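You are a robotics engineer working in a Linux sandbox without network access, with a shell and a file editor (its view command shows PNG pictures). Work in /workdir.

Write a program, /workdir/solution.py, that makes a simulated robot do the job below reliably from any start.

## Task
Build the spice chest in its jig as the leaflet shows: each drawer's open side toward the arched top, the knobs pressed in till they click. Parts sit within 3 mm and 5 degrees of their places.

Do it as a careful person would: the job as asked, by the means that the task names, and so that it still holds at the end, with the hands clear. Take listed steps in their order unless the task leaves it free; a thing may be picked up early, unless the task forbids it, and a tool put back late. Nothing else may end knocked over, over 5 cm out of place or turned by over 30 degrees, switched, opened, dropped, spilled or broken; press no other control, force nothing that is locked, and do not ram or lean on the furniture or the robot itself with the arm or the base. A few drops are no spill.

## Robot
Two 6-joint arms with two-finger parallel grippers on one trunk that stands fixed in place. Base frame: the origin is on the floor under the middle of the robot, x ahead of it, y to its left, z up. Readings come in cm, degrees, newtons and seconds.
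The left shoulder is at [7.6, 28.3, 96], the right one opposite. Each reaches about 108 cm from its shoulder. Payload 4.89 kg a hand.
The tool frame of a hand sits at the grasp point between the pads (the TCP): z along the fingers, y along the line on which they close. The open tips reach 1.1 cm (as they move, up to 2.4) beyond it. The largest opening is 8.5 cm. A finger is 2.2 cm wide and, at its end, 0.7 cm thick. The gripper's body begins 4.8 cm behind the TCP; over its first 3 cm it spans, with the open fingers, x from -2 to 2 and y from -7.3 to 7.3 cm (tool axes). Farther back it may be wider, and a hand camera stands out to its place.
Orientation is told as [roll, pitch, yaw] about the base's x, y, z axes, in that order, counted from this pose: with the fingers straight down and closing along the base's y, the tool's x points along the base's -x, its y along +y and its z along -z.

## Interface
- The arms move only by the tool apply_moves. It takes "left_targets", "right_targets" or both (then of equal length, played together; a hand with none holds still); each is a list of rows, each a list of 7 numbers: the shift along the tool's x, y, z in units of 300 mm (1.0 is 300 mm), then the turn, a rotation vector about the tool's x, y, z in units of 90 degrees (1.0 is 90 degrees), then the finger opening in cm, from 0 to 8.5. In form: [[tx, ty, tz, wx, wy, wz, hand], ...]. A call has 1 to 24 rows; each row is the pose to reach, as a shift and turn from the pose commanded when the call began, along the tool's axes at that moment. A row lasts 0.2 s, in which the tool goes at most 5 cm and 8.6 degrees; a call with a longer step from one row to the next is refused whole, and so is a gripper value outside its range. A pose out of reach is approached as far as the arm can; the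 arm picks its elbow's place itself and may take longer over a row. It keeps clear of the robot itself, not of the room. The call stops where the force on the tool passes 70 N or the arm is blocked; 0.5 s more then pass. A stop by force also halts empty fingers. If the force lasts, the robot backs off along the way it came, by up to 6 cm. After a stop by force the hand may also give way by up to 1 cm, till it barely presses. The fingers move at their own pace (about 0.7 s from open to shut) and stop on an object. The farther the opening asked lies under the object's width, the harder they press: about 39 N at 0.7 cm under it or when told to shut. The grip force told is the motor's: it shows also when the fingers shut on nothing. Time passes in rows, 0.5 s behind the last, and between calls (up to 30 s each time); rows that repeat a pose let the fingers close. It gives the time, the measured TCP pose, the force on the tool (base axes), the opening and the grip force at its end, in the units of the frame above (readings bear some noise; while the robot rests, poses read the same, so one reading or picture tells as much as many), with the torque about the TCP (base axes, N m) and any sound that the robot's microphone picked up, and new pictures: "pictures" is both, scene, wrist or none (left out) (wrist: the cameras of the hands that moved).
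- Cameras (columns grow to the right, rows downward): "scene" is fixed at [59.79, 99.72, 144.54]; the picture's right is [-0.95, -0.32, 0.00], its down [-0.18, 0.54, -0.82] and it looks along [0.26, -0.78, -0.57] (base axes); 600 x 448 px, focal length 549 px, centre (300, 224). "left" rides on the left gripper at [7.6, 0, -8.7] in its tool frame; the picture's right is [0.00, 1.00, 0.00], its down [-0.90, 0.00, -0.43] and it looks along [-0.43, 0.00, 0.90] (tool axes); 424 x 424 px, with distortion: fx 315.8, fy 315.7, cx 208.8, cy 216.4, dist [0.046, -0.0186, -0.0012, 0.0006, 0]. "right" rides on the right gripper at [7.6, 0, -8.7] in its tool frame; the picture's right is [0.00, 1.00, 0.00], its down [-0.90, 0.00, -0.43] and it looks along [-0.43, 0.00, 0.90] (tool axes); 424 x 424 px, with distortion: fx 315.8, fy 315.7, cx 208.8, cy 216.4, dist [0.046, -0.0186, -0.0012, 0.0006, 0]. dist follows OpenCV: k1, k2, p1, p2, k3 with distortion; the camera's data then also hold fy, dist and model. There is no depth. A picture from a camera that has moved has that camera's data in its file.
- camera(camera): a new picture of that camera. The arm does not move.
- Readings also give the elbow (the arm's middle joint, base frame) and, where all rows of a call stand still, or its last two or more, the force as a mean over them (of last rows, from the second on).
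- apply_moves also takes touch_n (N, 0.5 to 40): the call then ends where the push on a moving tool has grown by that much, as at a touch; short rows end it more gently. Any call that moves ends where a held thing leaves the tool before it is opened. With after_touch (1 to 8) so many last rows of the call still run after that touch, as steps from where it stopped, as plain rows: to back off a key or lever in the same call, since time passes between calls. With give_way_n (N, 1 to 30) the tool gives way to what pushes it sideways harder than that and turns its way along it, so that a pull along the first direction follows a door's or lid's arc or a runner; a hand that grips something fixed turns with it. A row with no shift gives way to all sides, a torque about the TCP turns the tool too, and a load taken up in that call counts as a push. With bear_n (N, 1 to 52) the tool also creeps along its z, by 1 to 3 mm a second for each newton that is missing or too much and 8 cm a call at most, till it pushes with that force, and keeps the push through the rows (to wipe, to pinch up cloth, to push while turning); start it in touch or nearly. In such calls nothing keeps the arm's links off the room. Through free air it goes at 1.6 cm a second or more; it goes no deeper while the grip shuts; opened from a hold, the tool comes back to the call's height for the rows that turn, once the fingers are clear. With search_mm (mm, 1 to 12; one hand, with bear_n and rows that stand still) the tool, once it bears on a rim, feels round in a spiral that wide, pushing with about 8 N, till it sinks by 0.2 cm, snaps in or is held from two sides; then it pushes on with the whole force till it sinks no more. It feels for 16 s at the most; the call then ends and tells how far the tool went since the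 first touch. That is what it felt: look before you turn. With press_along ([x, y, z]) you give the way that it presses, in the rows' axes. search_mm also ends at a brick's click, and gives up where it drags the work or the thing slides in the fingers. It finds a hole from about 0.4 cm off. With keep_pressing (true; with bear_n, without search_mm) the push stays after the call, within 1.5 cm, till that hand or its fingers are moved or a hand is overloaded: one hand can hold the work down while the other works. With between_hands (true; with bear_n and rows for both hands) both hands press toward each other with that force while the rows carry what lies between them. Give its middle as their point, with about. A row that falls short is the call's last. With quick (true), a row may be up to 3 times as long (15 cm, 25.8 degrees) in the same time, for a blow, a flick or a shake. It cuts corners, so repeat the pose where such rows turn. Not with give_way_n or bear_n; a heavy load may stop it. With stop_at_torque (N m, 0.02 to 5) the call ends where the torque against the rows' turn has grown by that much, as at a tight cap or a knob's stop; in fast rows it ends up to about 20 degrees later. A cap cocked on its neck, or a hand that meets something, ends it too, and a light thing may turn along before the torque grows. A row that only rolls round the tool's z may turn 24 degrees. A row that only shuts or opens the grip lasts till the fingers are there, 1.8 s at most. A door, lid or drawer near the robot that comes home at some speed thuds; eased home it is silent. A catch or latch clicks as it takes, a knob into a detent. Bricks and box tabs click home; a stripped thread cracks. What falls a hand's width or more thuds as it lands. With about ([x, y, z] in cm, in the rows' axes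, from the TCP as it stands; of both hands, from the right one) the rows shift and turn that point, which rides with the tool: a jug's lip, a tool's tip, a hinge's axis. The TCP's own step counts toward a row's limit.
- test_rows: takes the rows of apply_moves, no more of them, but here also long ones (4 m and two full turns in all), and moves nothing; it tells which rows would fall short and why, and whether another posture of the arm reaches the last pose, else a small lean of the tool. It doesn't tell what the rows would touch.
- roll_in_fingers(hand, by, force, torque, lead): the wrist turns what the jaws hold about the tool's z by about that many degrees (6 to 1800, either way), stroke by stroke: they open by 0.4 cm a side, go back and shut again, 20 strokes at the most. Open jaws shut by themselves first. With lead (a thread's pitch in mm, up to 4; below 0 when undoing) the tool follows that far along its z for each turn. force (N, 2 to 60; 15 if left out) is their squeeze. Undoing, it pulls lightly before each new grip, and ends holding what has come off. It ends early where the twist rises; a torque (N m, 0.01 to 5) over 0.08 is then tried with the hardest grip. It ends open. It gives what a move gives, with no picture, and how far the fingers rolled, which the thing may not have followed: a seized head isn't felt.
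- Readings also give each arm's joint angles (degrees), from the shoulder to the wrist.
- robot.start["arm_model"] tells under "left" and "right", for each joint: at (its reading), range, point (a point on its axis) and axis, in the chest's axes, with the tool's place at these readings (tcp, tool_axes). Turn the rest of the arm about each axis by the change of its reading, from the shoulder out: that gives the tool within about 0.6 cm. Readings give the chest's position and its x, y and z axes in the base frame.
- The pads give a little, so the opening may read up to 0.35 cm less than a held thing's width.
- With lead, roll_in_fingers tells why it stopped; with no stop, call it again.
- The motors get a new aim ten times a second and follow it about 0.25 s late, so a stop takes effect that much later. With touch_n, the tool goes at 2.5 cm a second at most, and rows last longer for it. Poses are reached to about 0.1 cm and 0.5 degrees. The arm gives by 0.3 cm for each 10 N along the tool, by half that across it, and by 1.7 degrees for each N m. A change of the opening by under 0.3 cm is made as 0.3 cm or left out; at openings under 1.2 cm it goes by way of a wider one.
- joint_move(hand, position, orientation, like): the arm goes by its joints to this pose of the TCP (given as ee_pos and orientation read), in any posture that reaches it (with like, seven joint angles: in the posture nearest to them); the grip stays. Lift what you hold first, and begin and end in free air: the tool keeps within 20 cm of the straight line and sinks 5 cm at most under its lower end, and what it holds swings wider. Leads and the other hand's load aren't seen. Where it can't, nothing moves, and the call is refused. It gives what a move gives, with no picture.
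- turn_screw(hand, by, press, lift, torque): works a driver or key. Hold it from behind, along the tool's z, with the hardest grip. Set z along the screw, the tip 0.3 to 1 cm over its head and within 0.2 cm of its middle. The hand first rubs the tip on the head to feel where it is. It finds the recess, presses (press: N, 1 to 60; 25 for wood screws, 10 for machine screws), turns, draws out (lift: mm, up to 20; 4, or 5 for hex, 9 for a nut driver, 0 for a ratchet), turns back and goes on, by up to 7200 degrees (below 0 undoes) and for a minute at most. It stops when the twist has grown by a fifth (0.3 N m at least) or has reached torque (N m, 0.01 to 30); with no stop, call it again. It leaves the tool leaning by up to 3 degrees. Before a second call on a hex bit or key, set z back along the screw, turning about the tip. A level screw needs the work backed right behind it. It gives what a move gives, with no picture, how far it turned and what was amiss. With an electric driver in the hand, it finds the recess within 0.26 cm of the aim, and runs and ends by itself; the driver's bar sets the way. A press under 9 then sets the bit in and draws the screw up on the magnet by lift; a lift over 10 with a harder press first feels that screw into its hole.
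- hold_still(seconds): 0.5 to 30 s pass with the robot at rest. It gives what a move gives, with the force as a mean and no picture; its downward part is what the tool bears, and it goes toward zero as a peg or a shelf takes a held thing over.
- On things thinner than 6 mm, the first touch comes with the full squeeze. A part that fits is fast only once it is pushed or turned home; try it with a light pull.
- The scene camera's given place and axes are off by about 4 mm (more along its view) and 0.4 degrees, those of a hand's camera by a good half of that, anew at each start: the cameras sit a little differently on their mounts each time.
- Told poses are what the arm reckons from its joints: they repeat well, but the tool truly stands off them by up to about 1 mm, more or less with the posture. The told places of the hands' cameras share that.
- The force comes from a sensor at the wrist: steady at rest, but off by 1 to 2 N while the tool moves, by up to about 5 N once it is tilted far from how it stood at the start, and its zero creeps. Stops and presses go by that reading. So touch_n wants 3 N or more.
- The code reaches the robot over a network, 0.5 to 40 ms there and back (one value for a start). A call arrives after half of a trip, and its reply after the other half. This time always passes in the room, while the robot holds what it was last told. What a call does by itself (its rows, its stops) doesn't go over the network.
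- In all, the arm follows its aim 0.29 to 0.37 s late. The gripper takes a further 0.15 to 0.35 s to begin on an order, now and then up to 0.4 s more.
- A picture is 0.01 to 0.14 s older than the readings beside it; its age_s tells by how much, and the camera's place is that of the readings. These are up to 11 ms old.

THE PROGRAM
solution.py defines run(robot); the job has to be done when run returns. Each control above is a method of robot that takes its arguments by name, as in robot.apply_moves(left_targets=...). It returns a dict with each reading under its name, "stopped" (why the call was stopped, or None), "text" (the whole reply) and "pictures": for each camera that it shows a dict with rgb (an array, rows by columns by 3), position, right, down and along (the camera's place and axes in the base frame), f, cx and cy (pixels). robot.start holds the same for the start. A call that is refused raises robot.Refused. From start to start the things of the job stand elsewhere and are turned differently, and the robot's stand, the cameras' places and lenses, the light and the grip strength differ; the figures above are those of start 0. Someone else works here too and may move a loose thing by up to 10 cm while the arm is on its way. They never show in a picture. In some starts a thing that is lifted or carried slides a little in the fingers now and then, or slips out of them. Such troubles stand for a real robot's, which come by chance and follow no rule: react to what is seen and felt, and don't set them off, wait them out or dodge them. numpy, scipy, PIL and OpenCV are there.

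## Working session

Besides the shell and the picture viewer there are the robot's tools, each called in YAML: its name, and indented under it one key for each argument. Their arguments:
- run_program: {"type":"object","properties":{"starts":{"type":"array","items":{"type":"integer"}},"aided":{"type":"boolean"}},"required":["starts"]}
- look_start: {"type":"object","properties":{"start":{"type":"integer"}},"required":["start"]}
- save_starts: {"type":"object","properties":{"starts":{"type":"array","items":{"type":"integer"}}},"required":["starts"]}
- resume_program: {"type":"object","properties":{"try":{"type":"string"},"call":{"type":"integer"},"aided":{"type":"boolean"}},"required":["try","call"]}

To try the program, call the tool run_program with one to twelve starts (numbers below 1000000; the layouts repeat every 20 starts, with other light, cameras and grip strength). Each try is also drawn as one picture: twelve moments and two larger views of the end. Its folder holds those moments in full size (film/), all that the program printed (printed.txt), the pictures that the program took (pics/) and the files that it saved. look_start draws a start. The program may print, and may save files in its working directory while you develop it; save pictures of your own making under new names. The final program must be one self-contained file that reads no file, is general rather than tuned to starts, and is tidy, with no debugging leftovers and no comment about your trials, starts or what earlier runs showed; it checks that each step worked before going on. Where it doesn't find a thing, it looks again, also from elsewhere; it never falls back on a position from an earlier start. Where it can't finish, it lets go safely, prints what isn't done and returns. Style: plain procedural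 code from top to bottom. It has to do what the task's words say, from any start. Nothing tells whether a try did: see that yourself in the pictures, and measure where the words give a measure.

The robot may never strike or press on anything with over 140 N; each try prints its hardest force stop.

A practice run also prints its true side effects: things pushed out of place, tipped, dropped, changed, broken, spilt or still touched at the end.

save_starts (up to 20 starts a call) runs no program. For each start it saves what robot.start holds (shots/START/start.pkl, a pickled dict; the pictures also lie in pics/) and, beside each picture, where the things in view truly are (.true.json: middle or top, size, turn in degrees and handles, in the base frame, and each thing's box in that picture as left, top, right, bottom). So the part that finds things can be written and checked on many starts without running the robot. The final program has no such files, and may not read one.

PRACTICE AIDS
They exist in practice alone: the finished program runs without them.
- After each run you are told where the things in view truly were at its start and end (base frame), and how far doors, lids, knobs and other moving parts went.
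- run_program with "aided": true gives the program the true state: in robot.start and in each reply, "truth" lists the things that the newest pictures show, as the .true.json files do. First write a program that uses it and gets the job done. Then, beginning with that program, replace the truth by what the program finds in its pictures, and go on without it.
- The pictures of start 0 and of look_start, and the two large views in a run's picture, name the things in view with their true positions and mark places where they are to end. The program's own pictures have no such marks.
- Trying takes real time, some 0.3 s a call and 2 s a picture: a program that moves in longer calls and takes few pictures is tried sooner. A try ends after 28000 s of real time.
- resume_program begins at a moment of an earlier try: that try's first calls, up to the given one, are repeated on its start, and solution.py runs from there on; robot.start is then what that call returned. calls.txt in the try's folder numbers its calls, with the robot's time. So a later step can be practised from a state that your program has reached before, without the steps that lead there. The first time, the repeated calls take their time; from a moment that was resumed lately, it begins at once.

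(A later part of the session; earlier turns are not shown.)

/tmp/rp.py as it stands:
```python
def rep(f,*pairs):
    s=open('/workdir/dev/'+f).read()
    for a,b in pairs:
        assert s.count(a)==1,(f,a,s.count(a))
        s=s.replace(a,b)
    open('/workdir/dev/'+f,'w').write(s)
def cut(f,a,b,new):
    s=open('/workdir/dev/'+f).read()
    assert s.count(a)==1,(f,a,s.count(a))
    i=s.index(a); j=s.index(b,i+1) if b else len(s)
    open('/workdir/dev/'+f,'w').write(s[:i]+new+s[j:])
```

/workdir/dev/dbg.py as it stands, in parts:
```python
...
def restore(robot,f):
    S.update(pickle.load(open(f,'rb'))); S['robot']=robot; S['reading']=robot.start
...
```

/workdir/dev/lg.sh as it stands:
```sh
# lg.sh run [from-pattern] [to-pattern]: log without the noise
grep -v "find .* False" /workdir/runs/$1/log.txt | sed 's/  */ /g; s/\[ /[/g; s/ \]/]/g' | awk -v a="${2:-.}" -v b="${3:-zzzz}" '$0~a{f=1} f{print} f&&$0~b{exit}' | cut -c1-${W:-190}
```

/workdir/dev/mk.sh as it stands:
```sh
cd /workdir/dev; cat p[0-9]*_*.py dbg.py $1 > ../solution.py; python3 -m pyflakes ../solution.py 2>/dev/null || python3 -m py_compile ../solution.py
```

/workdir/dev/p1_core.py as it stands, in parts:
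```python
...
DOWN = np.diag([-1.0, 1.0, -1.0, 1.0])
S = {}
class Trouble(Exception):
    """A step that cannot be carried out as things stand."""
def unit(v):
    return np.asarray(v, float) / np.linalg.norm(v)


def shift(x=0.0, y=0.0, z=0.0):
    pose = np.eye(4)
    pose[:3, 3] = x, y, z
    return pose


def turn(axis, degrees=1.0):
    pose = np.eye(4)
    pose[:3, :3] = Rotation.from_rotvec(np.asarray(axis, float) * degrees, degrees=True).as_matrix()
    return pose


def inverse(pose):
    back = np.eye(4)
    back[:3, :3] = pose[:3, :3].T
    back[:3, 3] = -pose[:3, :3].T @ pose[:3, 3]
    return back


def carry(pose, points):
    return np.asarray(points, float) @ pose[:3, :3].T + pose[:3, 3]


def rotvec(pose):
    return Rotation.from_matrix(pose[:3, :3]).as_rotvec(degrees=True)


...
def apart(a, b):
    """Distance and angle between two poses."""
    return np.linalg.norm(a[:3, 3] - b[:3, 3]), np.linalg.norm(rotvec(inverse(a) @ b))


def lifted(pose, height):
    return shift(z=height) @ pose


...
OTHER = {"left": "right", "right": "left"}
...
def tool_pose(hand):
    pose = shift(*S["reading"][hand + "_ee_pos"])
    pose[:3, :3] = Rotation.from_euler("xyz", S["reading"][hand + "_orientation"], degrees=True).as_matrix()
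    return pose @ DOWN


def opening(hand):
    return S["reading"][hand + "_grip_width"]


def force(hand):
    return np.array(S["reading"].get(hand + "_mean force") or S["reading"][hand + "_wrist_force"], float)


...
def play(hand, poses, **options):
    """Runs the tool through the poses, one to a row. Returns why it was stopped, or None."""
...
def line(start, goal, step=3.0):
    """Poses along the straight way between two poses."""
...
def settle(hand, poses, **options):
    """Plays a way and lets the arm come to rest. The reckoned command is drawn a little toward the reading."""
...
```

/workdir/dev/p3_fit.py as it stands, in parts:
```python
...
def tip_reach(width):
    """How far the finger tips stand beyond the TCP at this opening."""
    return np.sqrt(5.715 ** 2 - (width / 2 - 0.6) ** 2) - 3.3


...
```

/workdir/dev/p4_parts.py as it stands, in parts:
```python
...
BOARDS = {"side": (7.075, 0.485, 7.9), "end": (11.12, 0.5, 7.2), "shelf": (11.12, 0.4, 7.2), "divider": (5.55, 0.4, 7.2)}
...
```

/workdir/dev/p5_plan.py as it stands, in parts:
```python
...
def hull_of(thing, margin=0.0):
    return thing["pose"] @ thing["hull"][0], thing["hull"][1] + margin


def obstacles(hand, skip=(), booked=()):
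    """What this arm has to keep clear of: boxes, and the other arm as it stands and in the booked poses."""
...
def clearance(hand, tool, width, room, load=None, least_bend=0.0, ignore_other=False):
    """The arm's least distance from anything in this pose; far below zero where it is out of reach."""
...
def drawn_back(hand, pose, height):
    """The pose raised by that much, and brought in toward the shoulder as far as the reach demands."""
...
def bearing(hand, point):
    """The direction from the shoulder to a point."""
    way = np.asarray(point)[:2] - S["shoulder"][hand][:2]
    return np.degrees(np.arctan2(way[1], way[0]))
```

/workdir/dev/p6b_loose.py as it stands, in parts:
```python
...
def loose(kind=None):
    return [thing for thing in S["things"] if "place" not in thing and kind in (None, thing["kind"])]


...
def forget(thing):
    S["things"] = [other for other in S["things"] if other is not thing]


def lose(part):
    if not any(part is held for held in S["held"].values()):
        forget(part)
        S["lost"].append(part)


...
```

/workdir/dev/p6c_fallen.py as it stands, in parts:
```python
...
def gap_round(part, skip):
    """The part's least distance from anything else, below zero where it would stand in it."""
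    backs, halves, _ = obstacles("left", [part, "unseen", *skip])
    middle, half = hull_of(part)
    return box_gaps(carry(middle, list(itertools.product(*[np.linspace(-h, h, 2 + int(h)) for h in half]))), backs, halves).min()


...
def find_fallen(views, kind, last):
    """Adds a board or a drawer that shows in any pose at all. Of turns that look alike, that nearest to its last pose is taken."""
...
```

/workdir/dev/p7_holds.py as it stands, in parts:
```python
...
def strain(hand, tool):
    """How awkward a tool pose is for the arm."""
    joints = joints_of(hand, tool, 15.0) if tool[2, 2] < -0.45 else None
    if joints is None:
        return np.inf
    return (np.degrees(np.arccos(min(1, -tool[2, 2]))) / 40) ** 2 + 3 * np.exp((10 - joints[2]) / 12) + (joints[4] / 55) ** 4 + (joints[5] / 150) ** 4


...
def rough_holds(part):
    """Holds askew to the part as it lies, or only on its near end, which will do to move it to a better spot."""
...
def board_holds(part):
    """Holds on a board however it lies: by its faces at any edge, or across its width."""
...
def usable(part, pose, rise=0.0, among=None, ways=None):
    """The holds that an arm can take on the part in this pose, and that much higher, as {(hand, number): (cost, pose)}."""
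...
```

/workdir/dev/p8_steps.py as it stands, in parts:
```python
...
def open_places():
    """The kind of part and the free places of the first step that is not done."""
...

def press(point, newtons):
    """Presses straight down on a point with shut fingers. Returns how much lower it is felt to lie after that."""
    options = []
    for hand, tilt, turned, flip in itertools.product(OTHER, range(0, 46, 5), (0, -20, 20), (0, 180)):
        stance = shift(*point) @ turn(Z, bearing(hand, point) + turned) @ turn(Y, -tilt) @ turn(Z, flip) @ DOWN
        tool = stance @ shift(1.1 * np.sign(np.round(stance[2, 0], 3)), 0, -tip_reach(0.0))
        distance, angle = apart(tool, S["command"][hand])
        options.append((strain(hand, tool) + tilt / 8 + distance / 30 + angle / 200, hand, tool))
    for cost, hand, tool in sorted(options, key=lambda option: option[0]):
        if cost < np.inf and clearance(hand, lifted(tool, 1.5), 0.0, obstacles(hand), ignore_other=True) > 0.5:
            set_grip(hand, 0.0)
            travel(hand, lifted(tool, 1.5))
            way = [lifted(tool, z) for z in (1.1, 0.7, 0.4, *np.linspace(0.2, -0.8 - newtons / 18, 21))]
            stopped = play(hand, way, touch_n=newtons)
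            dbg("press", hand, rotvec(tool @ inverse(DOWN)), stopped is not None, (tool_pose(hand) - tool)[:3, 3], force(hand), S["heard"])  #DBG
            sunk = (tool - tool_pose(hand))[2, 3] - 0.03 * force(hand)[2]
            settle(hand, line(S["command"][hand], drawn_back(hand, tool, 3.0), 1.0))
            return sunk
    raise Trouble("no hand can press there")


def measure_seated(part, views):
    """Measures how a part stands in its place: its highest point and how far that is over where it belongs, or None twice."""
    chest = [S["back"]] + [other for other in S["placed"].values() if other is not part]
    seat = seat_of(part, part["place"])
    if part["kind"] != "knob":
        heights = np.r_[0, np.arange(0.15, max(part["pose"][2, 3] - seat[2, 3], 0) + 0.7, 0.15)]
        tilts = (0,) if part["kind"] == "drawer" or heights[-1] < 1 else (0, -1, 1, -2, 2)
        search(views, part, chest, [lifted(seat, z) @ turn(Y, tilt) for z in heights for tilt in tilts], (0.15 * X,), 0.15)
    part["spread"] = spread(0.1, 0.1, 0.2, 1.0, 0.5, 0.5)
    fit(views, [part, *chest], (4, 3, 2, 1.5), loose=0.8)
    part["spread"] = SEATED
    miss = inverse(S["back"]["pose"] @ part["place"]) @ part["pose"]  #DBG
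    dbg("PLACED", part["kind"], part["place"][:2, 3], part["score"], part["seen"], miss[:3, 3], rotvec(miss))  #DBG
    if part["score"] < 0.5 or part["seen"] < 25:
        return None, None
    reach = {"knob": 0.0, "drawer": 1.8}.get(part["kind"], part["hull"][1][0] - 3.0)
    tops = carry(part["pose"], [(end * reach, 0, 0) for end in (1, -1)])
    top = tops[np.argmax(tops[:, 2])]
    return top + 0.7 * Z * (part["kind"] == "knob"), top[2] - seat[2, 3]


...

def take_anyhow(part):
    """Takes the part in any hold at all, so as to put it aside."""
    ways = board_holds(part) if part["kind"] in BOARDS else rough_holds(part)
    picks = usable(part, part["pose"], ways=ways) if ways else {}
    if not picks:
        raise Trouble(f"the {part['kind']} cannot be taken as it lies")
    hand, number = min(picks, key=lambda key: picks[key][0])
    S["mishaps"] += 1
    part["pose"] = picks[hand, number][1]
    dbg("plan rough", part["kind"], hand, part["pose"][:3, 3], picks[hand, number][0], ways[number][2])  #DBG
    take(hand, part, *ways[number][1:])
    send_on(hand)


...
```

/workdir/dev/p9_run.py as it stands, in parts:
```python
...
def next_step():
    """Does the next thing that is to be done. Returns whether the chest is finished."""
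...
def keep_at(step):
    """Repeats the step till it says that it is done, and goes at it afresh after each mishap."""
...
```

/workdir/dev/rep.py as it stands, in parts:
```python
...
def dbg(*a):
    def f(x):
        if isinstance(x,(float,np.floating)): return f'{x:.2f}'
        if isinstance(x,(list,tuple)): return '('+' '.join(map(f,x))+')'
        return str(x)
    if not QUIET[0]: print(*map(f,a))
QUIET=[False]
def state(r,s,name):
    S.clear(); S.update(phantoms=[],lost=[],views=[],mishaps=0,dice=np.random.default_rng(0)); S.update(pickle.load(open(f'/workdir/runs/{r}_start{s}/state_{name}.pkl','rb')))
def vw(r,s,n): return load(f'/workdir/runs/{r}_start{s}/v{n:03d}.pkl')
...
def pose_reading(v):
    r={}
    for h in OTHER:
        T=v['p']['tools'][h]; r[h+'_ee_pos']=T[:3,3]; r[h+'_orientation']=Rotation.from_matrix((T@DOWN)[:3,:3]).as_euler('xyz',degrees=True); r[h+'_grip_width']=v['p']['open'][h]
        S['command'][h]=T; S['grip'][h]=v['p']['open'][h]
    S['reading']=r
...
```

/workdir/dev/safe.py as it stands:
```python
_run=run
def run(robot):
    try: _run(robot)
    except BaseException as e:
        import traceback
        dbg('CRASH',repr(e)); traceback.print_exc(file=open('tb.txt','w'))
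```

```bash
cd /workdir/dev; cat p5_plan.py p6b_loose.py
```

```text
# ---------------------------------------------------------------- keeping clear

def hand_balls(width):
    """Balls (x, y, z, radius) that wrap the gripper, in its own axes."""
    tip, pad = tip_reach(width), width / 2
    finger = [(x, pad + 0.35, tip - 0.35, 0.35) for x in (-0.7, 0, 0.7)] + [(x, pad + 0.35, tip, 0) for x in (-1.1, 1.1)]
    finger += [(x, pad + 0.65, tip - back, 0.65) for x in (-0.5, 0.5) for back in (1.2, 2.0, 2.8, 3.6)]
    finger += [(x, pad + 1.6, tip - 5.2, 1.5) for x in (-0.6, 0.6)]
    finger += [(0, (pad + 2.3) * (1 - part) + 6.0 * part, (tip - 5.2) * (1 - part) - 8.0 * part, 1.7) for part in (0.3, 0.65, 1)]
    balls = finger + [(x, -y, z, r) for x, y, z, r in finger] + [(0, y, -7.0, 2.4) for y in (-2.5, 0, 2.5)]
    balls += [(x, y, -11.4, 2.0) for x, y, _ in circle(0, 0, 0, 2.3, 6)]
    balls += [(8.2, 0, -10.0, 2.4), (5.5, 0, -11.5, 1.3), (-4.4, 0, -9.6, 2.3), (-4.4, 0, -11.5, 2.3)]
    return np.array(balls + [(0, 0, z, 4.6) for z in (-14.5, -18.0, -21.0, -24.2, -27.0)])


def arm_balls(hand, tool, width, least_bend=0.0):
    joints = joints_of(hand, tool, least_bend)
    if joints is None:
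        return None
    knee, end, first, wrist = arm_points(hand, joints)[1]
    links = [knee + (end - knee) * part for part in np.linspace(0, 1, 9)]
    links += [end + (first - end) * part for part in (-0.15, 0.35, 0.7)]
    links += [first + (wrist - first) * part for part in (-0.3, 0.1, 0.5)]
    balls = hand_balls(width)
    return np.vstack([np.c_[carry(tool, balls[:, :3]), balls[:, 3]], np.c_[links, np.full(len(links), 5.2)]])


def hull_of(thing, margin=0.0):
    return thing["pose"] @ thing["hull"][0], thing["hull"][1] + margin


def obstacles(hand, skip=(), booked=()):
    """What this arm has to keep clear of: boxes, and the other arm as it stands and in the booked poses."""
    skip = [*skip, S["held"][hand]]
    boxes = [b for name, b in S["fixtures"].items() if not any(name == s for s in skip if isinstance(s, str))]
    boxes += [hull_of(thing, 0.0 if thing["kind"] in BOARDS or "place" in thing else 0.2)
              for thing in S["things"] if not any(thing is s for s in skip)]
    other = [arm_balls(OTHER[hand], pose, S["grip"][OTHER[hand]]) for pose in (S["command"][OTHER[hand]], *booked)]
    other = np.vstack([balls for balls in other if balls is not None] + [[0, 0, -100, 0]])
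    return np.array([inverse(pose) for pose, _ in boxes]), np.array([half for _, half in boxes]), other


def box_gaps(points, backs, halves):
    """The distance of each point from the nearest box, negative inside it."""
    over = np.abs(points @ backs[:, :3, :3].transpose(0, 2, 1) + backs[:, None, :3, 3]) - halves[:, None]
    return (np.linalg.norm(np.maximum(over, 0), axis=2) + np.minimum(over.max(2), 0)).min(0)


def ball_gap(balls, others):
    return (np.linalg.norm(balls[:, None, :3] - others[:, :3], axis=2) - balls[:, 3:] - others[:, 3]).min()


def clearance(hand, tool, width, room, load=None, least_bend=0.0, ignore_other=False):
    """The arm's least distance from anything in this pose; far below zero where it is out of reach."""
    balls = arm_balls(hand, tool, width, least_bend)
    if balls is None:
        return -99.0
    if load is not None:
        balls = np.vstack([balls, np.c_[carry(tool, load), np.full(len(load), 0.8)]])
    backs, halves, other = room
    least = (box_gaps(balls[:, :3], backs, halves) - balls[:, 3]).min()
    return least if ignore_other else min(least, ball_gap(balls, other) - 2.5)


def load_points(hand):
    """Points over what the hand holds, in the tool's axes, also as it would hang after sliding a little."""
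    part = S["held"][hand]
    if part is None:
        return None
    middle, half = part["hull"]
    grid = itertools.product(*[np.linspace(-h, h, max(2, int(h * 1.2) + 1)) for h in half])
    grid = np.array(list(grid))
    return carry(inverse(part["grasp"]) @ middle, np.vstack([grid, grid - 2.0 * part["pose"][2, :3]]))


def drawn_back(hand, pose, height):
    """The pose raised by that much, and brought in toward the shoulder as far as the reach demands."""
    inward = unit((S["shoulder"][hand] - pose[:3, 3]) * (1, 1, 0))
    for back in np.arange(0, 12.0, 0.2):
        raised = shift(*(inward * back + height * Z)) @ pose
        if joints_of(hand, raised, 10.0) is not None:
            return raised
    return pose


def way_to(hand, goal):
    start, room, load, width = S["command"][hand], obstacles(hand), load_points(hand), S["grip"][hand]
    need = min(0.5, *(clearance(hand, pose, width, room, load) - 0.05 for pose in (start, goal)))
    if clearance(hand, goal, width, room, load) < -0.3:
        return None
    top = max(start[2, 3], goal[2, 3])
    routes = [[]]
    for height in (0, 3, 7, 12, 18, 25):
        ups = [drawn_back(hand, pose, top + height - pose[2, 3]) for pose in (start, goal)]
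        routes += [ups[:1], ups[1:], ups]
    escapes = [start @ shift(z=-8.0), shift(y=-10.0 * INWARD[hand]) @ start, shift(x=-10.0) @ start]
    for height in (6, 14):
        routes += [[escape, drawn_back(hand, escape, height), drawn_back(hand, goal, height)] for escape in escapes]
        routes += [[drawn_back(hand, start, height), rest_pose(hand, 62.0, 35.0), drawn_back(hand, goal, height)]]
    for route in routes:
        stops = [start] + [pose for pose in route if min(apart(pose, start)[0], apart(pose, goal)[0]) > 0.5] + [goal]
        legs = [sweep(hand, a, b) for a, b in zip(stops, stops[1:])]
        if all(leg is not None for leg in legs):
            poses = sum(legs, [])
            if all(clearance(hand, pose, width, room, load) >= need for pose in poses):
                return poses
    return None


def rest_pose(hand, x=52.0, y=50.0):
    return shift(x, -INWARD[hand] * y, 104.0) @ DOWN


def travel(hand, goal):
    """Brings the hand to the pose through free air; the other arm gives way if it has to."""
    way, balls = way_to(hand, goal), arm_balls(hand, goal, S["grip"][hand])
    if balls is not None and S["held"][OTHER[hand]] is None and (way is None or ball_gap(balls, obstacles(hand)[2]) < 4.0):
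        retreat = way_to(OTHER[hand], rest_pose(OTHER[hand]))
        if retreat is not None:
            settle(OTHER[hand], retreat)
            way = way_to(hand, goal)
    if way is None:
        raise Trouble(f"the {hand} arm has no free way")
    stopped = settle(hand, way)
    if stopped or apart(tool_pose(hand), goal)[0] > 1.0:
        raise Trouble(f"the {hand} arm stopped on its way: {stopped}")


# ---------------------------------------------------------------- looking

LENS = shift(7.55, 0.0, -8.73) @ turn(Y, -25.47) @ turn(Z, 90.0)


def look(name):
    picture = S["robot"].camera(camera=name)["pictures"][name]
    view = make_view(name, picture)
    for hand in OTHER:
        view["blockers"] += hand_boxes(tool_pose(hand), opening(hand))
    keep(view, picture)  #DBG
    return view


def eye_pose(target, distance, yaw, tilt, roll=0.0):
    """The tool pose whose camera looks at the target, leaning from straight down by tilt toward yaw."""
    stance = turn(Z, yaw) @ turn(X, roll) @ turn(Y, 25.47 - tilt) @ DOWN
    camera = stance @ LENS
    return shift(*(np.asarray(target) - camera[:3, 2] * distance - camera[:3, 3])) @ stance


def look_from(hand, tools, target, booked=(), screens=()):
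    """A picture of the target from the first of these tool poses that the arm can take, or None."""
    room = obstacles(hand, booked=booked)
    for tool in tools:
        if (clearance(hand, tool, 8.5, room, None, 20.0, not booked) > 1.0
                and not hidden((tool @ LENS)[:3, 3], np.array([target]), list(screens), 0.1)[0]):
            try:
                if S["grip"][hand] < 8.5:
                    set_grip(hand, 8.5)
                travel(hand, tool)
            except Trouble:
                continue
            return look(hand)
    return None


def look_at(hand, target, distance, yaws, tilts, rolls=(0,), booked=(), screens=()):
    choices = itertools.product((0, 4, 9), rolls, tilts, yaws)
    return look_from(hand, (eye_pose(target, distance + more, yaw, tilt, roll) for more, roll, tilt, yaw in choices), target, booked, screens)


def look_closely(target, wish, earlier, screens, distances=(20, 27, 36)):
    """A close picture from a new direction; wish gives the cost of each direction from the target to the camera."""
    hand = min(OTHER, key=lambda hand: np.linalg.norm(target - S["shoulder"][hand]))
    options = []
    for turned, tilt, roll, distance in itertools.product(range(-90, 91, 15), range(10, 61, 10), (0, -20, 20, -35, 35), distances):
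        tool = eye_pose(target, distance, bearing(hand, target) + turned, tilt, roll)
        sight = -(tool @ LENS)[:3, 2]
        alike = sum(max(0.0, -sight @ view["told"][:3, 2] - 0.8) for view in earlier)
        change = 0.3 * S["mishaps"] * S["dice"].random()
        options.append((wish(sight) + 5 * alike + change + abs(turned) / 400 + abs(roll) / 150 + distance / 25, tool))
    return look_from(hand, [tool for _, tool in sorted(options, key=lambda option: option[0])], target, screens=screens)


def bearing(hand, point):
    """The direction from the shoulder to a point."""
    way = np.asarray(point)[:2] - S["shoulder"][hand][:2]
    return np.degrees(np.arctan2(way[1], way[0]))


# ---------------------------------------------------------------- finding loose parts

KIT = {"block": 1, "drawer": 6, "knob": 6}


def make(kind, pose, *against):
    return board(kind, pose, *against) if kind in BOARDS else {"drawer": drawer, "knob": knob, "block": block}[kind](pose, *against)


def rests(kind):
    """The ways in which a part lies on level ground, in groups of one height, the usual one first."""
    if kind == "knob":
        return [(1.2, [shift(z=max(KNOB @ (-np.cos(tilt), np.sin(tilt)))) @ turn(Y, np.degrees(tilt)) for tilt in np.radians([90, 74, 0, 180, 115, 142])])]
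    if kind == "block":
        return [(BLOCK[2], [shift(z=BLOCK[2])])]
    if kind == "drawer":
        x, y, z = DRAWER[0], DRAWER[1], DRAWER[2] / 2
        groups = ((z, [np.eye(4), turn(X, 180)]), (y, [turn(X, 90), turn(X, -90)]), (x, [turn(Y, 90), turn(Y, -90)]))
        return [(2 * half, [shift(z=half) @ way @ shift(z=z) for way in ways]) for half, ways in groups]
    _, half, height = BOARDS[kind]
    return [(2 * half, [shift(z=half) @ turn(X, way) @ shift(z=height / 2) for way in (90, -90)])]


def loose(kind=None):
    return [thing for thing in S["things"] if "place" not in thing and kind in (None, thing["kind"])]


def ground(points):
    """The height of whatever lies under these points: the bench, a level fixture, the block or the chest's frame."""
    heights = np.full(points.shape[:-1], BENCH)
    chest = [box((-END_X - 0.5, -SIDE_Y - 0.5, 0), (END_X + 0.5, SIDE_Y + 0.5, CHEST_HEIGHT), S["back"]["pose"])] * (len(S["placed"]) >= len(RACK_ORDER))
    for pose, half in [*(b for name, b in S["fixtures"].items() if name != "unseen"), *map(hull_of, loose("block")), *chest]:
        if pose[2, 2] > 0.999:
            over = np.all(np.abs(carry(inverse(pose), points)[..., :2]) < half[:2], -1)
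            heights[over] = np.maximum(heights[over], pose[2, 3] + half[2])
    return heights


def around(thing):
    """All else that may screen the thing from a camera."""
    fixtures = {"pose": np.eye(4), "boxes": [b for name, b in S["fixtures"].items() if name in ("leaflet", "rack")]}
    return [fixtures, S["back"]] + [other if other["kind"] in BOARDS else dict(other, boxes=[other["hull"]])
                                    for other in S["things"] if other is not thing]


def spun(thing, degrees):
    """The thing's pose turned about the upright through its middle, or through a knob's head."""
    pivot = shift(*(thing["pose"] if thing["kind"] == "knob" else hull_of(thing)[0])[:3, 3])
    return pivot @ turn(Z, degrees) @ inverse(pivot) @ thing["pose"]


def refit(views, thing, far=0.6, turns=(-8, -4, 0, 4, 8), least=40):
    """Fits a loose thing to the pictures near where it is thought to lie. Returns whether it is there."""
    others, before = around(thing), thing["pose"]
    search(views, thing, others, [spun(thing, degrees) for degrees in turns], (far * X, far * Y), 0.15)
    height, tilt = (0.05, 0.3) if len(views) < 2 else (0.15, 1.0)
    tilt = 8.0 if thing["kind"] == "knob" else tilt
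    thing["spread"] = spread(0.5, 0.5, height, tilt, tilt, 6.0, inverse(thing["pose"]))
    fit(views, [thing], (3, 2, 1.5), others, loose=0.1 * len(views))
    if thing["score"] > 0.57 and thing["seen"] > least:
        return True
    thing["pose"] = before
    return False


def opens(views, thing, normal, inner, outer, limit):
    """Votes on whether a face has an opening, in which its inner points look darker than its outer ones."""
    votes, points = 0, carry(thing["pose"], [inner, outer])
    for view in views:
        seen, pixels = visible(view, points, boxes_of(around(thing)))
        if seen.all(0).sum() > 3 and unit(camera_pose(view)[:3, 3] - points[0].mean(0)) @ thing["pose"][:3, :3] @ normal > 0.27:
            inside, outside = sample(view["rgb"], pixels[:, seen.all(0)])[..., 2] + 1.0
            votes += 1 if np.median(inside / outside) < limit else -1
    return votes


def orient(views, thing):
    """Turns a drawer's pose so that its hole and its open side are where they show, and notes the axis still in doubt."""
    _, y, height = DRAWER
    votes = sum(end * opens(views, thing, end * Z, circle(0, 0, z, 0.1), circle(0, 0, z, 0.9), 0.75) for end, z in ((1, 0), (-1, -height)))
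    if votes < 0:
        thing["pose"] = thing["pose"] @ shift(z=-height) @ turn(Y, 180)
    if votes == 0 and thing.get("doubt", 2) == 2:
        thing["doubt"] = 2
        return
    strips = {side: [[(x, side * y, z) for x in np.linspace(-2.4, 2.4, 9)] for z in (-1.7, -0.7)] for side in (1, -1)}
    votes = sum(side * opens(views, thing, side * Y, *strips[side], 0.83) for side in strips)
    thing["pose"] = thing["pose"] @ turn(Z, 180 * (votes < 0))
    thing["doubt"] = None if votes or thing.get("doubt", 2) is None else 1


def overlap(thing, other):
    """Whether the two would stand in one another."""
    a, b = ((body["pose"] if body["kind"] == "knob" else hull_of(body)[0])[:3, 3] for body in (thing, other))
    return any(np.all(np.abs(carry(inverse(middle), point)) < half + 0.3) for point, (middle, half) in ((a, hull_of(other)), (b, hull_of(thing))))


def find_loose(views, kind):
    """Adds the things of this kind that show in the pictures and are not known yet."""
    radius, far, grain, yaws = {"knob": (0.8, 0.8, 0.2, range(0, 360, 15)), "drawer": (2.2, 2.4, 0.4, range(0, 180, 10))}.get(
        kind, (3.2, 4.0, 0.5, range(0, 180, 4)))
    points = map_points(0.0)
    floor = ground(points)
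    screens = [S["fixtures"]["leaflet"]] + [hull_of(thing) for thing in S["things"] if thing["kind"] != kind]
    steps = np.arange(-4.5, 4.6, MAP_STEP)
    away = np.hypot(*np.meshgrid(steps, steps))
    disc, ring = (part / part.sum() for part in (away < radius + 0.1, (away > 3.0) & (away < 4.5)))
    for height, ways in rests(kind):
        cuts = [level_map(views, kind, floor + part * height, screens) > 0 for part in ((1.0,) if kind == "knob" else (1.0, 0.6, 0.2))]
        level = np.mean(cuts, 0, np.float32) * cuts[0] * (points[..., 0] > 60)
        level = cv2.GaussianBlur(cv2.filter2D(level, -1, disc - ring * (kind == "knob")), (0, 0), 0.8 * radius)
        for _ in range(16):
            for known in loose():
                middle, half = hull_of(known)
                if known["kind"] == kind or kind == "drawer":
                    over = np.abs(carry(inverse(middle), points + middle[2, 3] * Z)) - half
                    level[np.all(over < 0.6 * radius, -1)] = -1
            i, j = np.unravel_index(np.argmax(level), level.shape)
            if level[i, j] < 0.45 or not missing(kind):
                break
            level[np.linalg.norm(points - points[i, j], axis=2) < 1.4 * radius] = -1
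            spot = shift(*points[i, j, :2], floor[i, j])
            seeing = [view for view in views if visible(view, lifted(spot, height)[None, :3, 3])[0][0]]
            thing = make(kind, spot)
            others = around(thing)
            poses = [spot @ turn(Z, yaw) @ way for way in ways[:None if kind == "knob" else 1] for yaw in yaws[:1 if kind == "knob" and abs(way[2, 2]) > 0.9 else None]]
            search(seeing, thing, others, poses, (far * X, far * Y), grain)
            if kind != "knob":
                search(seeing, thing, others, [spun(thing, yaw) for yaw in (-4, -2, 0, 2, 4)], (0.3 * X, 0.3 * Y), 0.15)
            if kind == "drawer":
                orient(seeing, thing)
            found = refit(seeing, thing, 0.15, (0,), 40 if kind == "knob" else 100)
            dbg("find", kind, found, thing["score"], thing["seen"], len(seeing), thing["pose"][:3, 3], heading(thing["pose"]), thing["pose"][2, 2])  #DBG
            taken = S["things"] + (S["phantoms"] if found and thing["score"] < 0.78 else [])
            if found and not any(overlap(thing, known) for known in taken):
                S["things"].append(thing)


def update(views):
    """Brings what is known of the loose things up to date with these pictures."""
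    for thing in loose():
        if thing["kind"] in KIT:
            seeing = [view for view in views if visible(view, hull_of(thing)[0][None, :3, 3], boxes_of(around(thing)))[0][0]]
            if seeing and not refit(seeing, thing) and thing["seen"] > 60:
                dbg("gone", thing["kind"], thing["pose"][:3, 3], thing["score"], thing["seen"])  #DBG
                forget(thing)
    for kind in KIT:
        if missing(kind):
            find_loose(views, kind)
    for thing in loose("drawer"):
        orient(views, thing)


def missing(kind):
    return KIT.get(kind, RACK_ORDER.count(kind)) - sum(thing["kind"] == kind for thing in S["things"])


def forget(thing):
    S["things"] = [other for other in S["things"] if other is not thing]


def lose(part):
    if not any(part is held for held in S["held"].values()):
        forget(part)
        S["lost"].append(part)


def look_over(kinds):
    """Looks over the bench from one place after another, till all things of these kinds are found."""
    views = []
    for hand, x, y, yaw in (("right", -10, -8, 30), ("right", 10, -20, 30), ("right", 12, -42, -10), ("right", -8, -42, -10),
                            ("left", -12, 8, -30), ("right", 20, -30, 0), ("left", -4, -25, -50), ("right", 0, -30, 60),
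                            ("right", 4, -40, -50), ("left", 8, 5, -20), ("left", 0, 35, 0), ("right", 0, 0, 45)):
        view = look_at(hand, carry(S["back"]["pose"], (x, y, 0)), 42.0, (yaw,), (30, 40, 50) if len(views) < 4 else (15, 28, 40, 50))
        views += [view] if view else []
        if len(views) >= 4:
            update(views[-4:])
            if not any(missing(kind) for kind in kinds):
                break


def find_again(views, part):
    """Finds the part afresh in the pictures; what was known of it stays only if it fits better. None if it doesn't show."""
    forget(part)
    known, middle = list(S["things"]), hull_of(part)[0][:3, 3]
    update(views)
    fresh = [thing for thing in loose(part["kind"]) if not any(thing is old for old in known)]
    if refit(views, part) and all(part["score"] > thing["score"] + 0.05 for thing in S["things"] if overlap(part, thing) and thing["kind"] == part["kind"]):
        for thing in fresh:
            if overlap(part, thing):
                forget(thing)
        S["things"].append(part)
        if part["kind"] == "drawer":
            orient(views, part)
        return part
    return min(fresh, key=lambda thing: np.linalg.norm(hull_of(thing)[0][:3, 3] - middle), default=None)


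def inspect(part):
    """Takes close pictures of the part till they settle how it lies, and returns it as found."""
    middle, kind = hull_of(part)[0][:3, 3], part["kind"]
    views, found = [], None
    for _ in range(4):
        axis = part["pose"][:3, 2 if kind == "knob" or found and part["doubt"] == 2 else 1]
        if kind == "knob":
            wish = (lambda sight: 2 * abs(sight[2] - 0.65) + abs(sight @ axis)) if views else (lambda sight: 2 * (1 - sight[2]))
        else:
            wish = lambda sight: 3 * max(0.0, 0.6 - abs(sight @ axis)) + 2 * abs(sight[2] - 0.75)
        view = look_closely(middle, wish, views, [hull_of(thing) for thing in S["things"] if thing is not part])
        if view is None:
            break
        views.append(view)
        found = find_again(views, part)
        if found:
            part = found
            if np.linalg.norm(hull_of(part)[0][:3, 3] - middle) > 4.0:
                middle, views = hull_of(part)[0][:3, 3], []
            elif len(views) > 1 if kind == "knob" else part["doubt"] is None:
                break
        elif len(views) > 1:
            break
    if not found:
        S["phantoms"].append(part)
        lose(part)
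        raise Trouble(f"the {kind} was not made out where it lay")
    return part
```

```bash
cd /workdir/dev; cat drop.py stop.py rep.py /tmp/t19.py /tmp/rp.py; ls /workdir/runs; df -h /workdir | tail -1; tail -5 /workdir/runs/032_start200/calls.txt | cut -c1-150
```

```text
# dev only: lets parts fall at chosen moments, so that the recovery can be practised
_play=play
_D={'rows':0}
def _plan_drop():
    rng=np.random.default_rng(int(abs(S['robot'].start['left_ee_pos'][0]*1000+S['robot'].start['right_ee_pos'][1]*100))+SALT)
    return [(int(rng.choice(p)), int(rng.integers(*DROP_ROWS))) for p in DROP_PARTS]
def play(hand,poses,**o):
    if 'plan' not in _D: _D['plan']=_plan_drop(); dbg('DROP PLAN',_D['plan'])
    part=S['held'][hand]
    moving=apart(poses[-1],S['command'][hand])[0]>0.5
    if part is None or not _D['plan'] or len(S['placed'])<_D['plan'][0][0] or not moving: return _play(hand,poses,**o)
    r=_D['plan'][0][1]
    if _D['rows']+len(poses)<=r:
        _D['rows']+=len(poses); return _play(hand,poses,**o)
    n=max(0,r-_D['rows']); _D['plan'].pop(0); _D['rows']=0
    poses=(poses+poses[-1:]*4)[:n+4]; w=opening(hand)+0.5
    if len(poses)>24: _play(hand,poses[:-24]); poses=poses[-24:]
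    steps=[inverse(S['command'][hand])@p for p in poses]
    rows=[[*(s[:3,3]/30),*(rotvec(s)/90),min(8.5,w) if i>=len(steps)-4 else 0.0] for i,s in enumerate(steps)]
    S['reading']=S['robot'].apply_moves(**{hand+'_targets':np.array(rows).tolist()}); S['command'][hand]=poses[-1]
    part['pose']=tool_pose(hand)@inverse(part['grasp'])
    dbg('DROPPED',part['kind'],S['reading'].get('heard'),tool_pose(hand)[:3,3])
    raise Trouble('a part slipped out of the fingers')
_seek=seek
def seek(part):
    _D['k']=_D.get('k',0)+1; checkpoint('lost%d'%_D['k'])
    return _seek(part)
SALT=3; DROP_PARTS=[range(0,7),range(7,13),range(13,19)]; DROP_ROWS=(7,30)
exec(open('/workdir/dev/sim.py').read())
def dbg(*a):
    def f(x):
        if isinstance(x,(float,np.floating)): return f'{x:.2f}'
        if isinstance(x,(list,tuple)): return '('+' '.join(map(f,x))+')'
        return str(x)
    if not QUIET[0]: print(*map(f,a))
QUIET=[False]
def state(r,s,name):
    S.clear(); S.update(phantoms=[],lost=[],views=[],mishaps=0,dice=np.random.default_rng(0)); S.update(pickle.load(open(f'/workdir/runs/{r}_start{s}/state_{name}.pkl','rb')))
def vw(r,s,n): return load(f'/workdir/runs/{r}_start{s}/v{n:03d}.pkl')
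def crop(v,bodies,pt,half=45,sc=4):
    im=draw(v,bodies,sc); c=423-project(v,np.array([pt]))[0]; x,y=np.clip(c,half,424-half).astype(int)
    return im[(y-half)*sc:(y+half)*sc,(x-half)*sc:(x+half)*sc]
def pose_reading(v):
    r={}
    for h in OTHER:
        T=v['p']['tools'][h]; r[h+'_ee_pos']=T[:3,3]; r[h+'_orientation']=Rotation.from_matrix((T@DOWN)[:3,:3]).as_euler('xyz',degrees=True); r[h+'_grip_width']=v['p']['open'][h]
        S['command'][h]=T; S['grip'][h]=v['p']['open'][h]
    S['reading']=r
def held_from(v,kind,hand,against):
    T=v['p']['tools'][hand]
    p=min([p for k,p in v['p']['things'] if k==kind],key=lambda p:np.linalg.norm(p[:3,3]-T[:3,3]))
    part=make(kind,p,against); part['grasp']=inverse(p)@T; S['held'][hand]=part; return part
exec(open('/workdir/dev/rep.py').read())
import re,os
def take(hand,part,grasp,width,place=None,*a):
    T=part['pose']@grasp; print('   take',hand,'direct' if place is not None else 'aside','stand' if can_stand(grasp) else 'OVER',grasp[:3,3].round(1),'w',round(width,1),'tilt',round(np.degrees(np.arccos(-T[2,2]))),'elbow',joints_of(hand,T,0)[2].round())
def send_on(h): pass
for a in sys.argv[1:]:
    r,s,n,k=a.split(':'); state(r,s,'lost'+k); QUIET[0]=True; n=int(n)
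    vs=[vw(r,s,n-k) for k in (2,1,0)]; part=S['lost'][0]; kind=part['kind']; t0=time.time(); pose_reading(vs[-1])
    find_fallen(vs,kind,part['pose']); f=S['things'][-1]; print(s,kind,round(f['score'],2),hull_of(f)[0][:3,3].round(1),f'{time.time()-t0:.0f}s'); t0=time.time()
    try: fetch_board(kind,open_places()[1])
    except Trouble as t: print('   ',t)
    print(f'   {time.time()-t0:.0f}s')
state('031','88','11'); d=drawer(shift(114.3,-20.3,81.2)@turn(Z,13)); S['things']=[t for t in S['things'] if 'place' in t]+[d]; t0=time.time()
for x,yaw in ((114.3,13),(112.3,13),(112.3,50),(112.3,90),(110.3,50)):
    d['pose']=shift(x,-20.3,81.2)@turn(Z,yaw); print(x,yaw)
    try: take_anyhow(d)
    except Trouble as t: print('   ',t)
print(f'   {time.time()-t0:.0f}s')
def rep(f,*pairs):
    s=open('/workdir/dev/'+f).read()
    for a,b in pairs:
        assert s.count(a)==1,(f,a,s.count(a))
        s=s.replace(a,b)
    open('/workdir/dev/'+f,'w').write(s)
def cut(f,a,b,new):
    s=open('/workdir/dev/'+f).read()
    assert s.count(a)==1,(f,a,s.count(a))
    i=s.index(a); j=s.index(b,i+1) if b else len(s)
    open('/workdir/dev/'+f,'w').write(s[:i]+new+s[j:])
020_start13
021_start13
022_start40
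022_start43
022_start44
022_start47
023_start40
023_start41
023_start42
023_start45
023_start46
023_start48
023_start49
023_start50
024_start40
024_start42
024_start44
024_start45
024_start46
024_start48
024_start49
024_start50
025_start61
025_start62
025_start63
025_start64
025_start65
025_start66
025_start67
025_start68
025_start71
025_start74
025_start75
025_start78
028_start130
028_start132
028_start133
028_start138
028_start64
029_start62
029_start63
029_start67
029_start68
029_start75
029_start78
030_start83
030_start90
030_start91
030_start92
030_start94
030_start95
030_start98
030_start99
031_start80
031_start81
031_start82
031_start84
031_start85
031_start86
031_start87
031_start88
031_start89
031_start93
032_start200
032_start201
032_start202
032_start203
032_start204
032_start205
032_start206
032_start207
032_start208
032_start209
032_start210
032_start211
/dev/vda        252G   13G   70G  15% /
134 289.8 s apply_moves
135 290.8 s apply_moves
136 290.8 s camera
137 324.9 s apply_moves
138 326.7 s apply_moves
```

```bash
cd /workdir/dev; mkdir -p old/c6; cp p*.py old/c6/; cat > /tmp/e1.py <<'EOF'
exec(open('/tmp/rp.py').read())
cut('p8_steps.py','def press(point, newtons):','def measure_seated','''def fingertips_over(points, onward=np.zeros(3)):
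    """Brings shut fingers just above one of the points, the first if need be, with room to go on from there. Returns the hand and its pose in touch."""
    options = []
    for (order, point), hand, tilt, turned, flip in itertools.product(enumerate(points), OTHER, range(0, 56, 5), (0, -20, 20, -45, 45, -70, 70, 90), (0, 180)):
        stance = shift(*point) @ turn(Z, bearing(hand, point) + turned) @ turn(Y, -tilt) @ turn(Z, flip) @ DOWN
        tool = stance @ shift(1.1 * np.sign(np.round(stance[2, 0], 3)), 0, -tip_reach(0.0))
        distance, angle = apart(tool, S["command"][hand])
        options.append((strain(hand, tool) + tilt / 8 + distance / 30 + angle / 200 + (turned / 45) ** 4 + 10 * order, hand, tool))
    rooms = {hand: obstacles(hand) for hand in OTHER}
    for cost, hand, tool in sorted(options, key=lambda option: option[0]):
        if cost < np.inf and all(clearance(hand, lifted(pose, 1.5), 0.0, rooms[hand], ignore_other=True) > 0.5 for pose in (tool, shift(*onward) @ tool)):
            set_grip(hand, 0.0)
            travel(hand, lifted(tool, 1.5))
            return hand, tool
    raise Trouble("no hand can press there")


def press(point, newtons):
    """Presses straight down on a point with shut fingers. Returns how much lower it is felt to lie after that."""
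    hand, tool = fingertips_over([point])
    stopped = play(hand, [lifted(tool, z) for z in (1.1, 0.7, 0.4, *np.linspace(0.2, -0.8 - newtons / 18, 21))], touch_n=newtons)
    dbg("press", hand, rotvec(tool @ inverse(DOWN)), stopped is not None, (tool_pose(hand) - tool)[:3, 3], force(hand), S["heard"])  #DBG
    sunk = (tool - tool_pose(hand))[2, 3] - 0.03 * force(hand)[2]
    settle(hand, line(S["command"][hand], drawn_back(hand, tool, 3.0), 1.0))
    return sunk


''')
cut('p8_steps.py','def take_anyhow(part):','    hand, number = min(picks','''def best_slide(part, ways):
    """The short, free, level move after which the part is best taken, or None."""
    middle, half = hull_of(part)
    longest = unit(middle[:3, np.argmax(half * np.hypot(*middle[:2, :3]))] * (1, 1, 0))
    tight, options = min(gap_round(dict(part, pose=lifted(part["pose"], 0.4)), [part]), 0.2) - 0.15, []
    for yaw in range(0, 360, 45):
        for far in np.arange(0.5, 8.1, 0.5):
            move = carry(turn(Z, yaw), far * longest)
            pose = shift(*move) @ part["pose"]
            if gap_round(dict(part, pose=lifted(pose, 0.4)), [part]) < tight or move[0] < 0 and middle[0, 3] + move[0] < 66.0:
                break
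            if far in (1.5, 3.0, 5.0, 8.0):
                costs = [cost for cost, _ in usable(part, pose, ways=ways).values()]
                options += [(min(costs) - np.log(len(costs)) + 0.4 * far, move)] if costs else []
    dbg("slides", [(round(cost, 1), move[:2].round(1)) for cost, move in sorted(options, key=lambda option: option[0])[:4]])  #DBG
    return min(options, key=lambda option: option[0], default=(0, None))[1]


def slide(part, move):
    """Drags the part along under the fingertips, which bear on its upper face as near its middle as they can."""
    middle, half = hull_of(part)
    up = np.argmax(np.abs(middle[2, :3]))
    spots = sorted(itertools.product((0, 0.4, -0.4, 0.8, -0.8), repeat=2), key=lambda spot: np.linalg.norm(spot * np.delete(half, up)))
    hand, tool = fingertips_over([carry(middle, np.insert(spot, up, np.sign(middle[2, up])) * half) for spot in spots], move)
    if play(hand, line(S["command"][hand], lifted(tool, -1.0), 0.2), touch_n=4.0):
        touch = S["command"][hand]
        play(hand, [touch] * 2 + line(touch, shift(*move) @ touch, 0.4) + [shift(*move) @ touch] * 2, bear_n=7.0, press_along=list(-touch[2, :3]))
        dbg("slid", hand, (touch - tool)[:3, 3], move, (tool_pose(hand) - touch)[:3, 3], force(hand), S["reading"]["stopped"])  #DBG
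        part["pose"] = shift(*move) @ part["pose"]
    settle(hand, line(S["command"][hand], drawn_back(hand, S["command"][hand], 5.0), 1.0))


def take_anyhow(part):
    """Takes the part in any hold at all, so as to put it aside; if there is none, slides it to where there is."""
    ways = board_holds(part) if part["kind"] in BOARDS else rough_holds(part)
    picks = usable(part, part["pose"], ways=ways) if ways else {}
    if not picks:
        move = best_slide(part, ways) if ways else None
        if move is not None:
            slide(part, move)
        lose(part)
        raise Trouble(f"the {part['kind']} cannot be taken as it lies")
''')
EOF
python3 /tmp/e1.py; sh mk.sh safe.py; cat sim.py | head -30; cat > /tmp/t22.py <<'EOF'
exec(open('/workdir/dev/rep.py').read())
def travel(h,g): print('   travel',h,g[:3,3].round(1),'tilt',round(np.degrees(np.arccos(-g[2,2])))); raise Trouble('stop')
def set_grip(h,w): pass
for a in sys.argv[1:]:
    r,s,n,k=a.split(':'); state(r,s,k); QUIET[0]=True; n=int(n)
    vs=[vw(r,s,n-k) for k in (2,1,0)]
    if S['lost']: part=S['lost'][0]
    else:
        part=loose(open_places()[0])[0]; forget(part)
    kind=part['kind']; t0=time.time(); pose_reading(vs[-1])
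    find_fallen(vs,kind,part['pose']); f=S['things'][-1]; print(s,kind,round(f['score'],2),hull_of(f)[0][:3,3].round(1),f['pose'][:3,1].round(2),f'{time.time()-t0:.0f}s'); t0=time.time()
    QUIET[0]=False
    try: take_anyhow(f)
    except Trouble as t: print('   ',t)
    print(f'   {time.time()-t0:.0f}s')
EOF
python3 /tmp/t22.py 032:200:50:3 031:87:27:lost1; grep -n "seek\|fallen\|TROUBLE" ../runs/025_start61/log.txt | head; ls ../runs/025_start61 | grep state
```

```text
# offline world from the truth files
exec(open('/workdir/dev/off.py').read())
for f in sorted(glob.glob('/workdir/dev/p[5-9]*_*.py')): exec(open(f).read())
import json,time,types
def dbg(*a): pass
def truth(s):
    T={}
    for f in glob.glob(f'/workdir/shots/{s}/pics/*.true.json'):
        for t in json.load(open(f))['things']: T[(t['name'],tuple(t['centre']))]=t
    return list(T.values())
def world(s,jy,leaf=(20,0)):
    st=pickle.load(open(f'/workdir/shots/{s}/start.pkl','rb'))
    begin(types.SimpleNamespace(start=st))
    S['command']['right']=rest_pose('right')
    back=back_board(shift(85,jy,BENCH+BACK_TOP)); S['back']=back
    K={'divider':'divider','side board':'side','end board':'end','notched shelf board':'shelf'}
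    for t in truth(s):
        c=t['centre']
        if t['name'] in K: S['things'].append(board(K[t['name']],shift(c[0],c[1],t['foot_top_z'][1])@turn(Z,t['yaw'])))
        if t['name']=='spice drawer': S['things'].append(drawer(shift(c[0],c[1],81.2)@turn(Z,t['yaw'])))
    S['fixtures'].update(bench=box((59.5,-130,0),(200,130,BENCH)),jig=box((-10.6,-16,-BACK_TOP),(12.5,16,-1.5),back['pose']),back=box((-9.4,-14.4,-BACK_TOP),(12.2,14.4,0),back['pose']),
       leaflet=box((-1.6,-21.5,-9),(30.2,21.5,.3),shift(85+leaf[0],jy+leaf[1],75.3)@turn(Y,-60)))
def jig_y(s):
    v=startview(s,'scene'); S.setdefault('mount',{}); 
    m=is_wood(v)
    sc,j=best_match(level_map([v],[m],76.3),back_pattern,19.0,(0,))
    return j[1,3]
200 end 0.76 [90.8 51.  76.8] [ 0.  0. -1.] 17s
slides ((0.20 [1.4 0.5]) (1.10 [-4.7 -1.8]) (4.20 [-1.8  4.7]) (4.50 [-2.9  7.5]))
   travel left [90.8 51.  81.2] tilt 0
    stop
   5s
87 side 0.93 [86.3 22.3 76.1] [0.01 0.25 0.97] 15s
slides ((1.80 [-4.7 -1.8]) (2.80 [-2.8 -1.1]) (6.60 [-1.4 -0.5]) (7.00 [-0.6 -1.4]))
   travel left [86.3 22.4 80.4] tilt 0
    stop
   3s
50:200s p34 TROUBLE a part slipped out of the fingers None
state_1.pkl
state_2.pkl
state_lost.pkl
state_survey.pkl
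```

```bash
cd /workdir/dev; cat > res.py <<'EOF'
# dev only: goes on from a saved state with a lost part, till that part is placed
def run(robot):
    restore(robot,RES); S.setdefault('phantoms',[])
    for hand in OTHER: S['command'][hand]=tool_pose(hand); S['grip'][hand]=min(8.5,opening(hand))
    if not S['lost']: lose(loose(open_places()[0])[0])
    n=len(S['placed'])+MORE
    try: keep_at(lambda: next_step() or len(S['placed'])>=n and all(p['sure'] for p in S['placed'].values())); dbg('DONE')
    except Trouble as t: dbg('GAVE UP',t)
EOF
echo "RES='/workdir/runs/032_start200/state_3.pkl'; MORE=2" > stop.py; sh mk.sh "stop.py res.py safe.py"
```

```text
(no output)
```

resume_program:
  try: "032_start200"
  call: 136

```text
start 200: the program ran to its end; ended at 1180 s after 217 calls; force stops 0; side effects: none; picture: runs/033_start200/film.png
truly, at the start (base frame, cm): divider middle [76.2, 45.2, 78.4], turned -69.0 degrees; side board middle [79.8, 46.6, 78.7], turned -69.0 degrees; divider middle [83.4, 48.0, 78.4], turned 111.0 degrees; side board middle [87.1, 49.4, 78.7], turned 111.0 degrees; end board middle [90.7, 50.8, 78.4], turned -69.0 degrees; notched shelf board middle [94.4, 52.3, 78.4], turned -69.0 degrees; end board middle [98.0, 53.7, 78.4], turned 111.0 degrees; spice drawer middle [69.7, 2.1, 77.6], turned -48.0 degrees; spice drawer middle [81.7, -9.2, 77.6], turned 122.0 degrees; spice drawer middle [94.8, -32.5, 77.6], turned 13.0 degrees; spice drawer middle [91.3, -8.3, 77.6], turned -106.0 degrees; spice drawer middle [92.3, -18.0, 77.6], turned -168.0 degrees; spice drawer middle [81.7, -24.4, 77.6], turned 4.0 degrees; turned knob middle [98.1, -7.4, 75.0], turned 179.0 degrees; turned knob middle [63.6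, 18.9, 75.0], turned 148.0 degrees; turned knob middle [104.3, -7.6, 75.0], turned 173.0 degrees
truly, at the end (base frame, cm): divider middle [76.4, 45.3, 78.4], turned -69.0 degrees; side board middle [85.0, 4.3, 79.5], turned 0.0 degrees; divider middle [83.7, 48.1, 78.4], turned 111.0 degrees; side board middle [85.1, 27.7, 79.5], turned 180.0 degrees; end board middle [90.9, 51.1, 76.7], turned -69.0 degrees; notched shelf board middle [94.9, 52.5, 78.4], turned -69.0 degrees; end board middle [90.9, 16.0, 79.9], turned 90.0 degrees; spice drawer middle [81.7, -9.2, 77.6], turned 122.0 degrees; spice drawer middle [94.8, -32.5, 77.6], turned 13.0 degrees; spice drawer middle [91.3, -8.3, 77.6], turned -106.0 degrees; spice drawer middle [92.3, -18.0, 77.6], turned -168.0 degrees; spice drawer middle [81.7, -24.4, 77.6], turned 4.0 degrees; turned knob middle [98.1, -7.4, 75.0], turned 179.0 degrees; turned knob middle [104.3, -7.6, 75.0], turned 173.0 degrees; turned knob middle [75.9, -18.8, 74.8], turned -85.0 degrees; board stand middle [87.3, 49.5, 75.1], turned -69.0 degrees
```

```bash
cd /workdir/dev; W=200 sh lg.sh 033_start200 | head -40
```

```text
306s p3 PLACED end [-5.8 0.] 0.00 0.00 [-0. -0.14 -0.] [0. -0. -0.07]
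306s p3 fallen end 0.80 633.00 [90.8 50.98 76.78] [0.93 0.36 0.] -68.81
306s p3 seek end True 3
306s p3 slides ((0.20 [1.4 0.5]) (1.10 [-4.7 -1.8]) (4.20 [-1.8 4.7]) (4.50 [-2.9 7.5]))
346s p3 slid left [-0.01 -0.04 -0.06] [1.4 0.54 0.] [1.31 0.53 -0.02] [-4.53 -1.86 7.95] None
349s p3 TROUBLE the end cannot be taken as it lies None
369s p6 PLACED end [-5.8 0.] 0.00 0.00 [-0. -0.13 0.] [0. 0. -0.1]
369s p6 fallen end 0.79 651.00 [90.89 51.03 76.79] [0.93 0.36 0.01] -68.84
369s p6 seek end True 3
369s p6 slides ((0.10 [0.6 1.4]) (0.20 [1.4 -0.6]) (0.20 [1.4 0.5]) (0.90 [1.2 2.7]))
409s p6 slid left [-0. -0. -0.08] [0.61 1.37 0.] [0.66 1.2 -0.01] [-2.5 -4.32 7.56] None
412s p6 TROUBLE the end cannot be taken as it lies None
432s p9 PLACED end [-5.8 0.] 0.00 0.00 [-0.01 -0.12 0.] [-0. 0. -0.16]
432s p9 fallen end 0.82 685.00 [90.9 51.06 76.79] [0.93 0.36 0.01] -68.85
432s p9 seek end True 3
432s p9 slides ((0.40 [0.6 1.4]) (0.40 [1.4 -0.6]) (0.50 [1.4 0.5]) (0.80 [1.2 2.7]))
473s p9 slid left [0.03 0.06 -0.09] [0.61 1.37 0.] [0.61 1.18 0.] [-2.91 -4.03 7.95] None
476s p9 TROUBLE the end cannot be taken as it lies None
493s p12 PLACED end [-5.8 0.] 0.00 0.00 [-0.01 -0.12 -0.] [-0. -0. -0.13]
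493s p12 fallen end 0.78 729.00 [90.85 51.2 76.77] [0.93 0.36 0.01] -69.01
493s p12 seek end True 3
493s p12 slides ((0.20 [1.4 0.5]) (0.60 [1.4 -0.6]) (0.70 [0.6 1.4]) (0.90 [1.2 2.7]))
534s p12 slid left [-0.01 0.06 -0.05] [1.4 0.54 0.] [1.39 0.46 0.] [-4.62 -1.05 6.97] None
538s p12 TROUBLE the end cannot be taken as it lies None
556s p15 PLACED end [-5.8 0.] 0.00 0.00 [-0.01 -0.12 0.] [0. -0. -0.13]
556s p15 fallen end 0.79 706.00 [90.92 51.07 76.79] [0.93 0.36 0.01] -68.82
556s p15 seek end True 3
556s p15 slides ((0.10 [0.6 1.4]) (0.20 [1.4 -0.6]) (0.40 [1.4 0.5]) (1.30 [2.7 -1.2]))
596s p15 slid left [-0.02 -0.05 -0.04] [0.61 1.37 0.] [0.65 1.26 -0.03] [-3.32 -4.31 7.92] None
599s p15 TROUBLE the end cannot be taken as it lies None
618s p18 PLACED end [-5.8 0.] 0.00 0.00 [-0. -0.11 0.] [0. 0. -0.18]
618s p18 find knob True 0.77 66.00 1 [93.47 29.07 75.88] 89.39 -0.42
618s p18 fallen end 0.80 816.00 [90.81 51.16 77.15] [0.93 0.36 0.02] -68.83
618s p18 seek end True 3
618s p18 slides ((0.30 [1.4 -0.6]) (0.30 [1.4 0.5]) (0.50 [0.6 1.4]) (0.70 [1.2 2.7]))
659s p18 slid left [-0.01 0.05 -0.43] [1.37 -0.61 0.] [1.35 -0.56 0.01] [-4.36 2.03 7.01] None
662s p18 TROUBLE the end cannot be taken as it lies None
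678s p21 PLACED end [-5.8 0.] 0.00 0.00 [-0. -0.11 0.] [0. 0. -0.18]
678s p21 fallen end 0.84 681.00 [90.97 51.08 76.77] [0.93 0.36 0.01] -68.81
678s p21 seek end True 3
```

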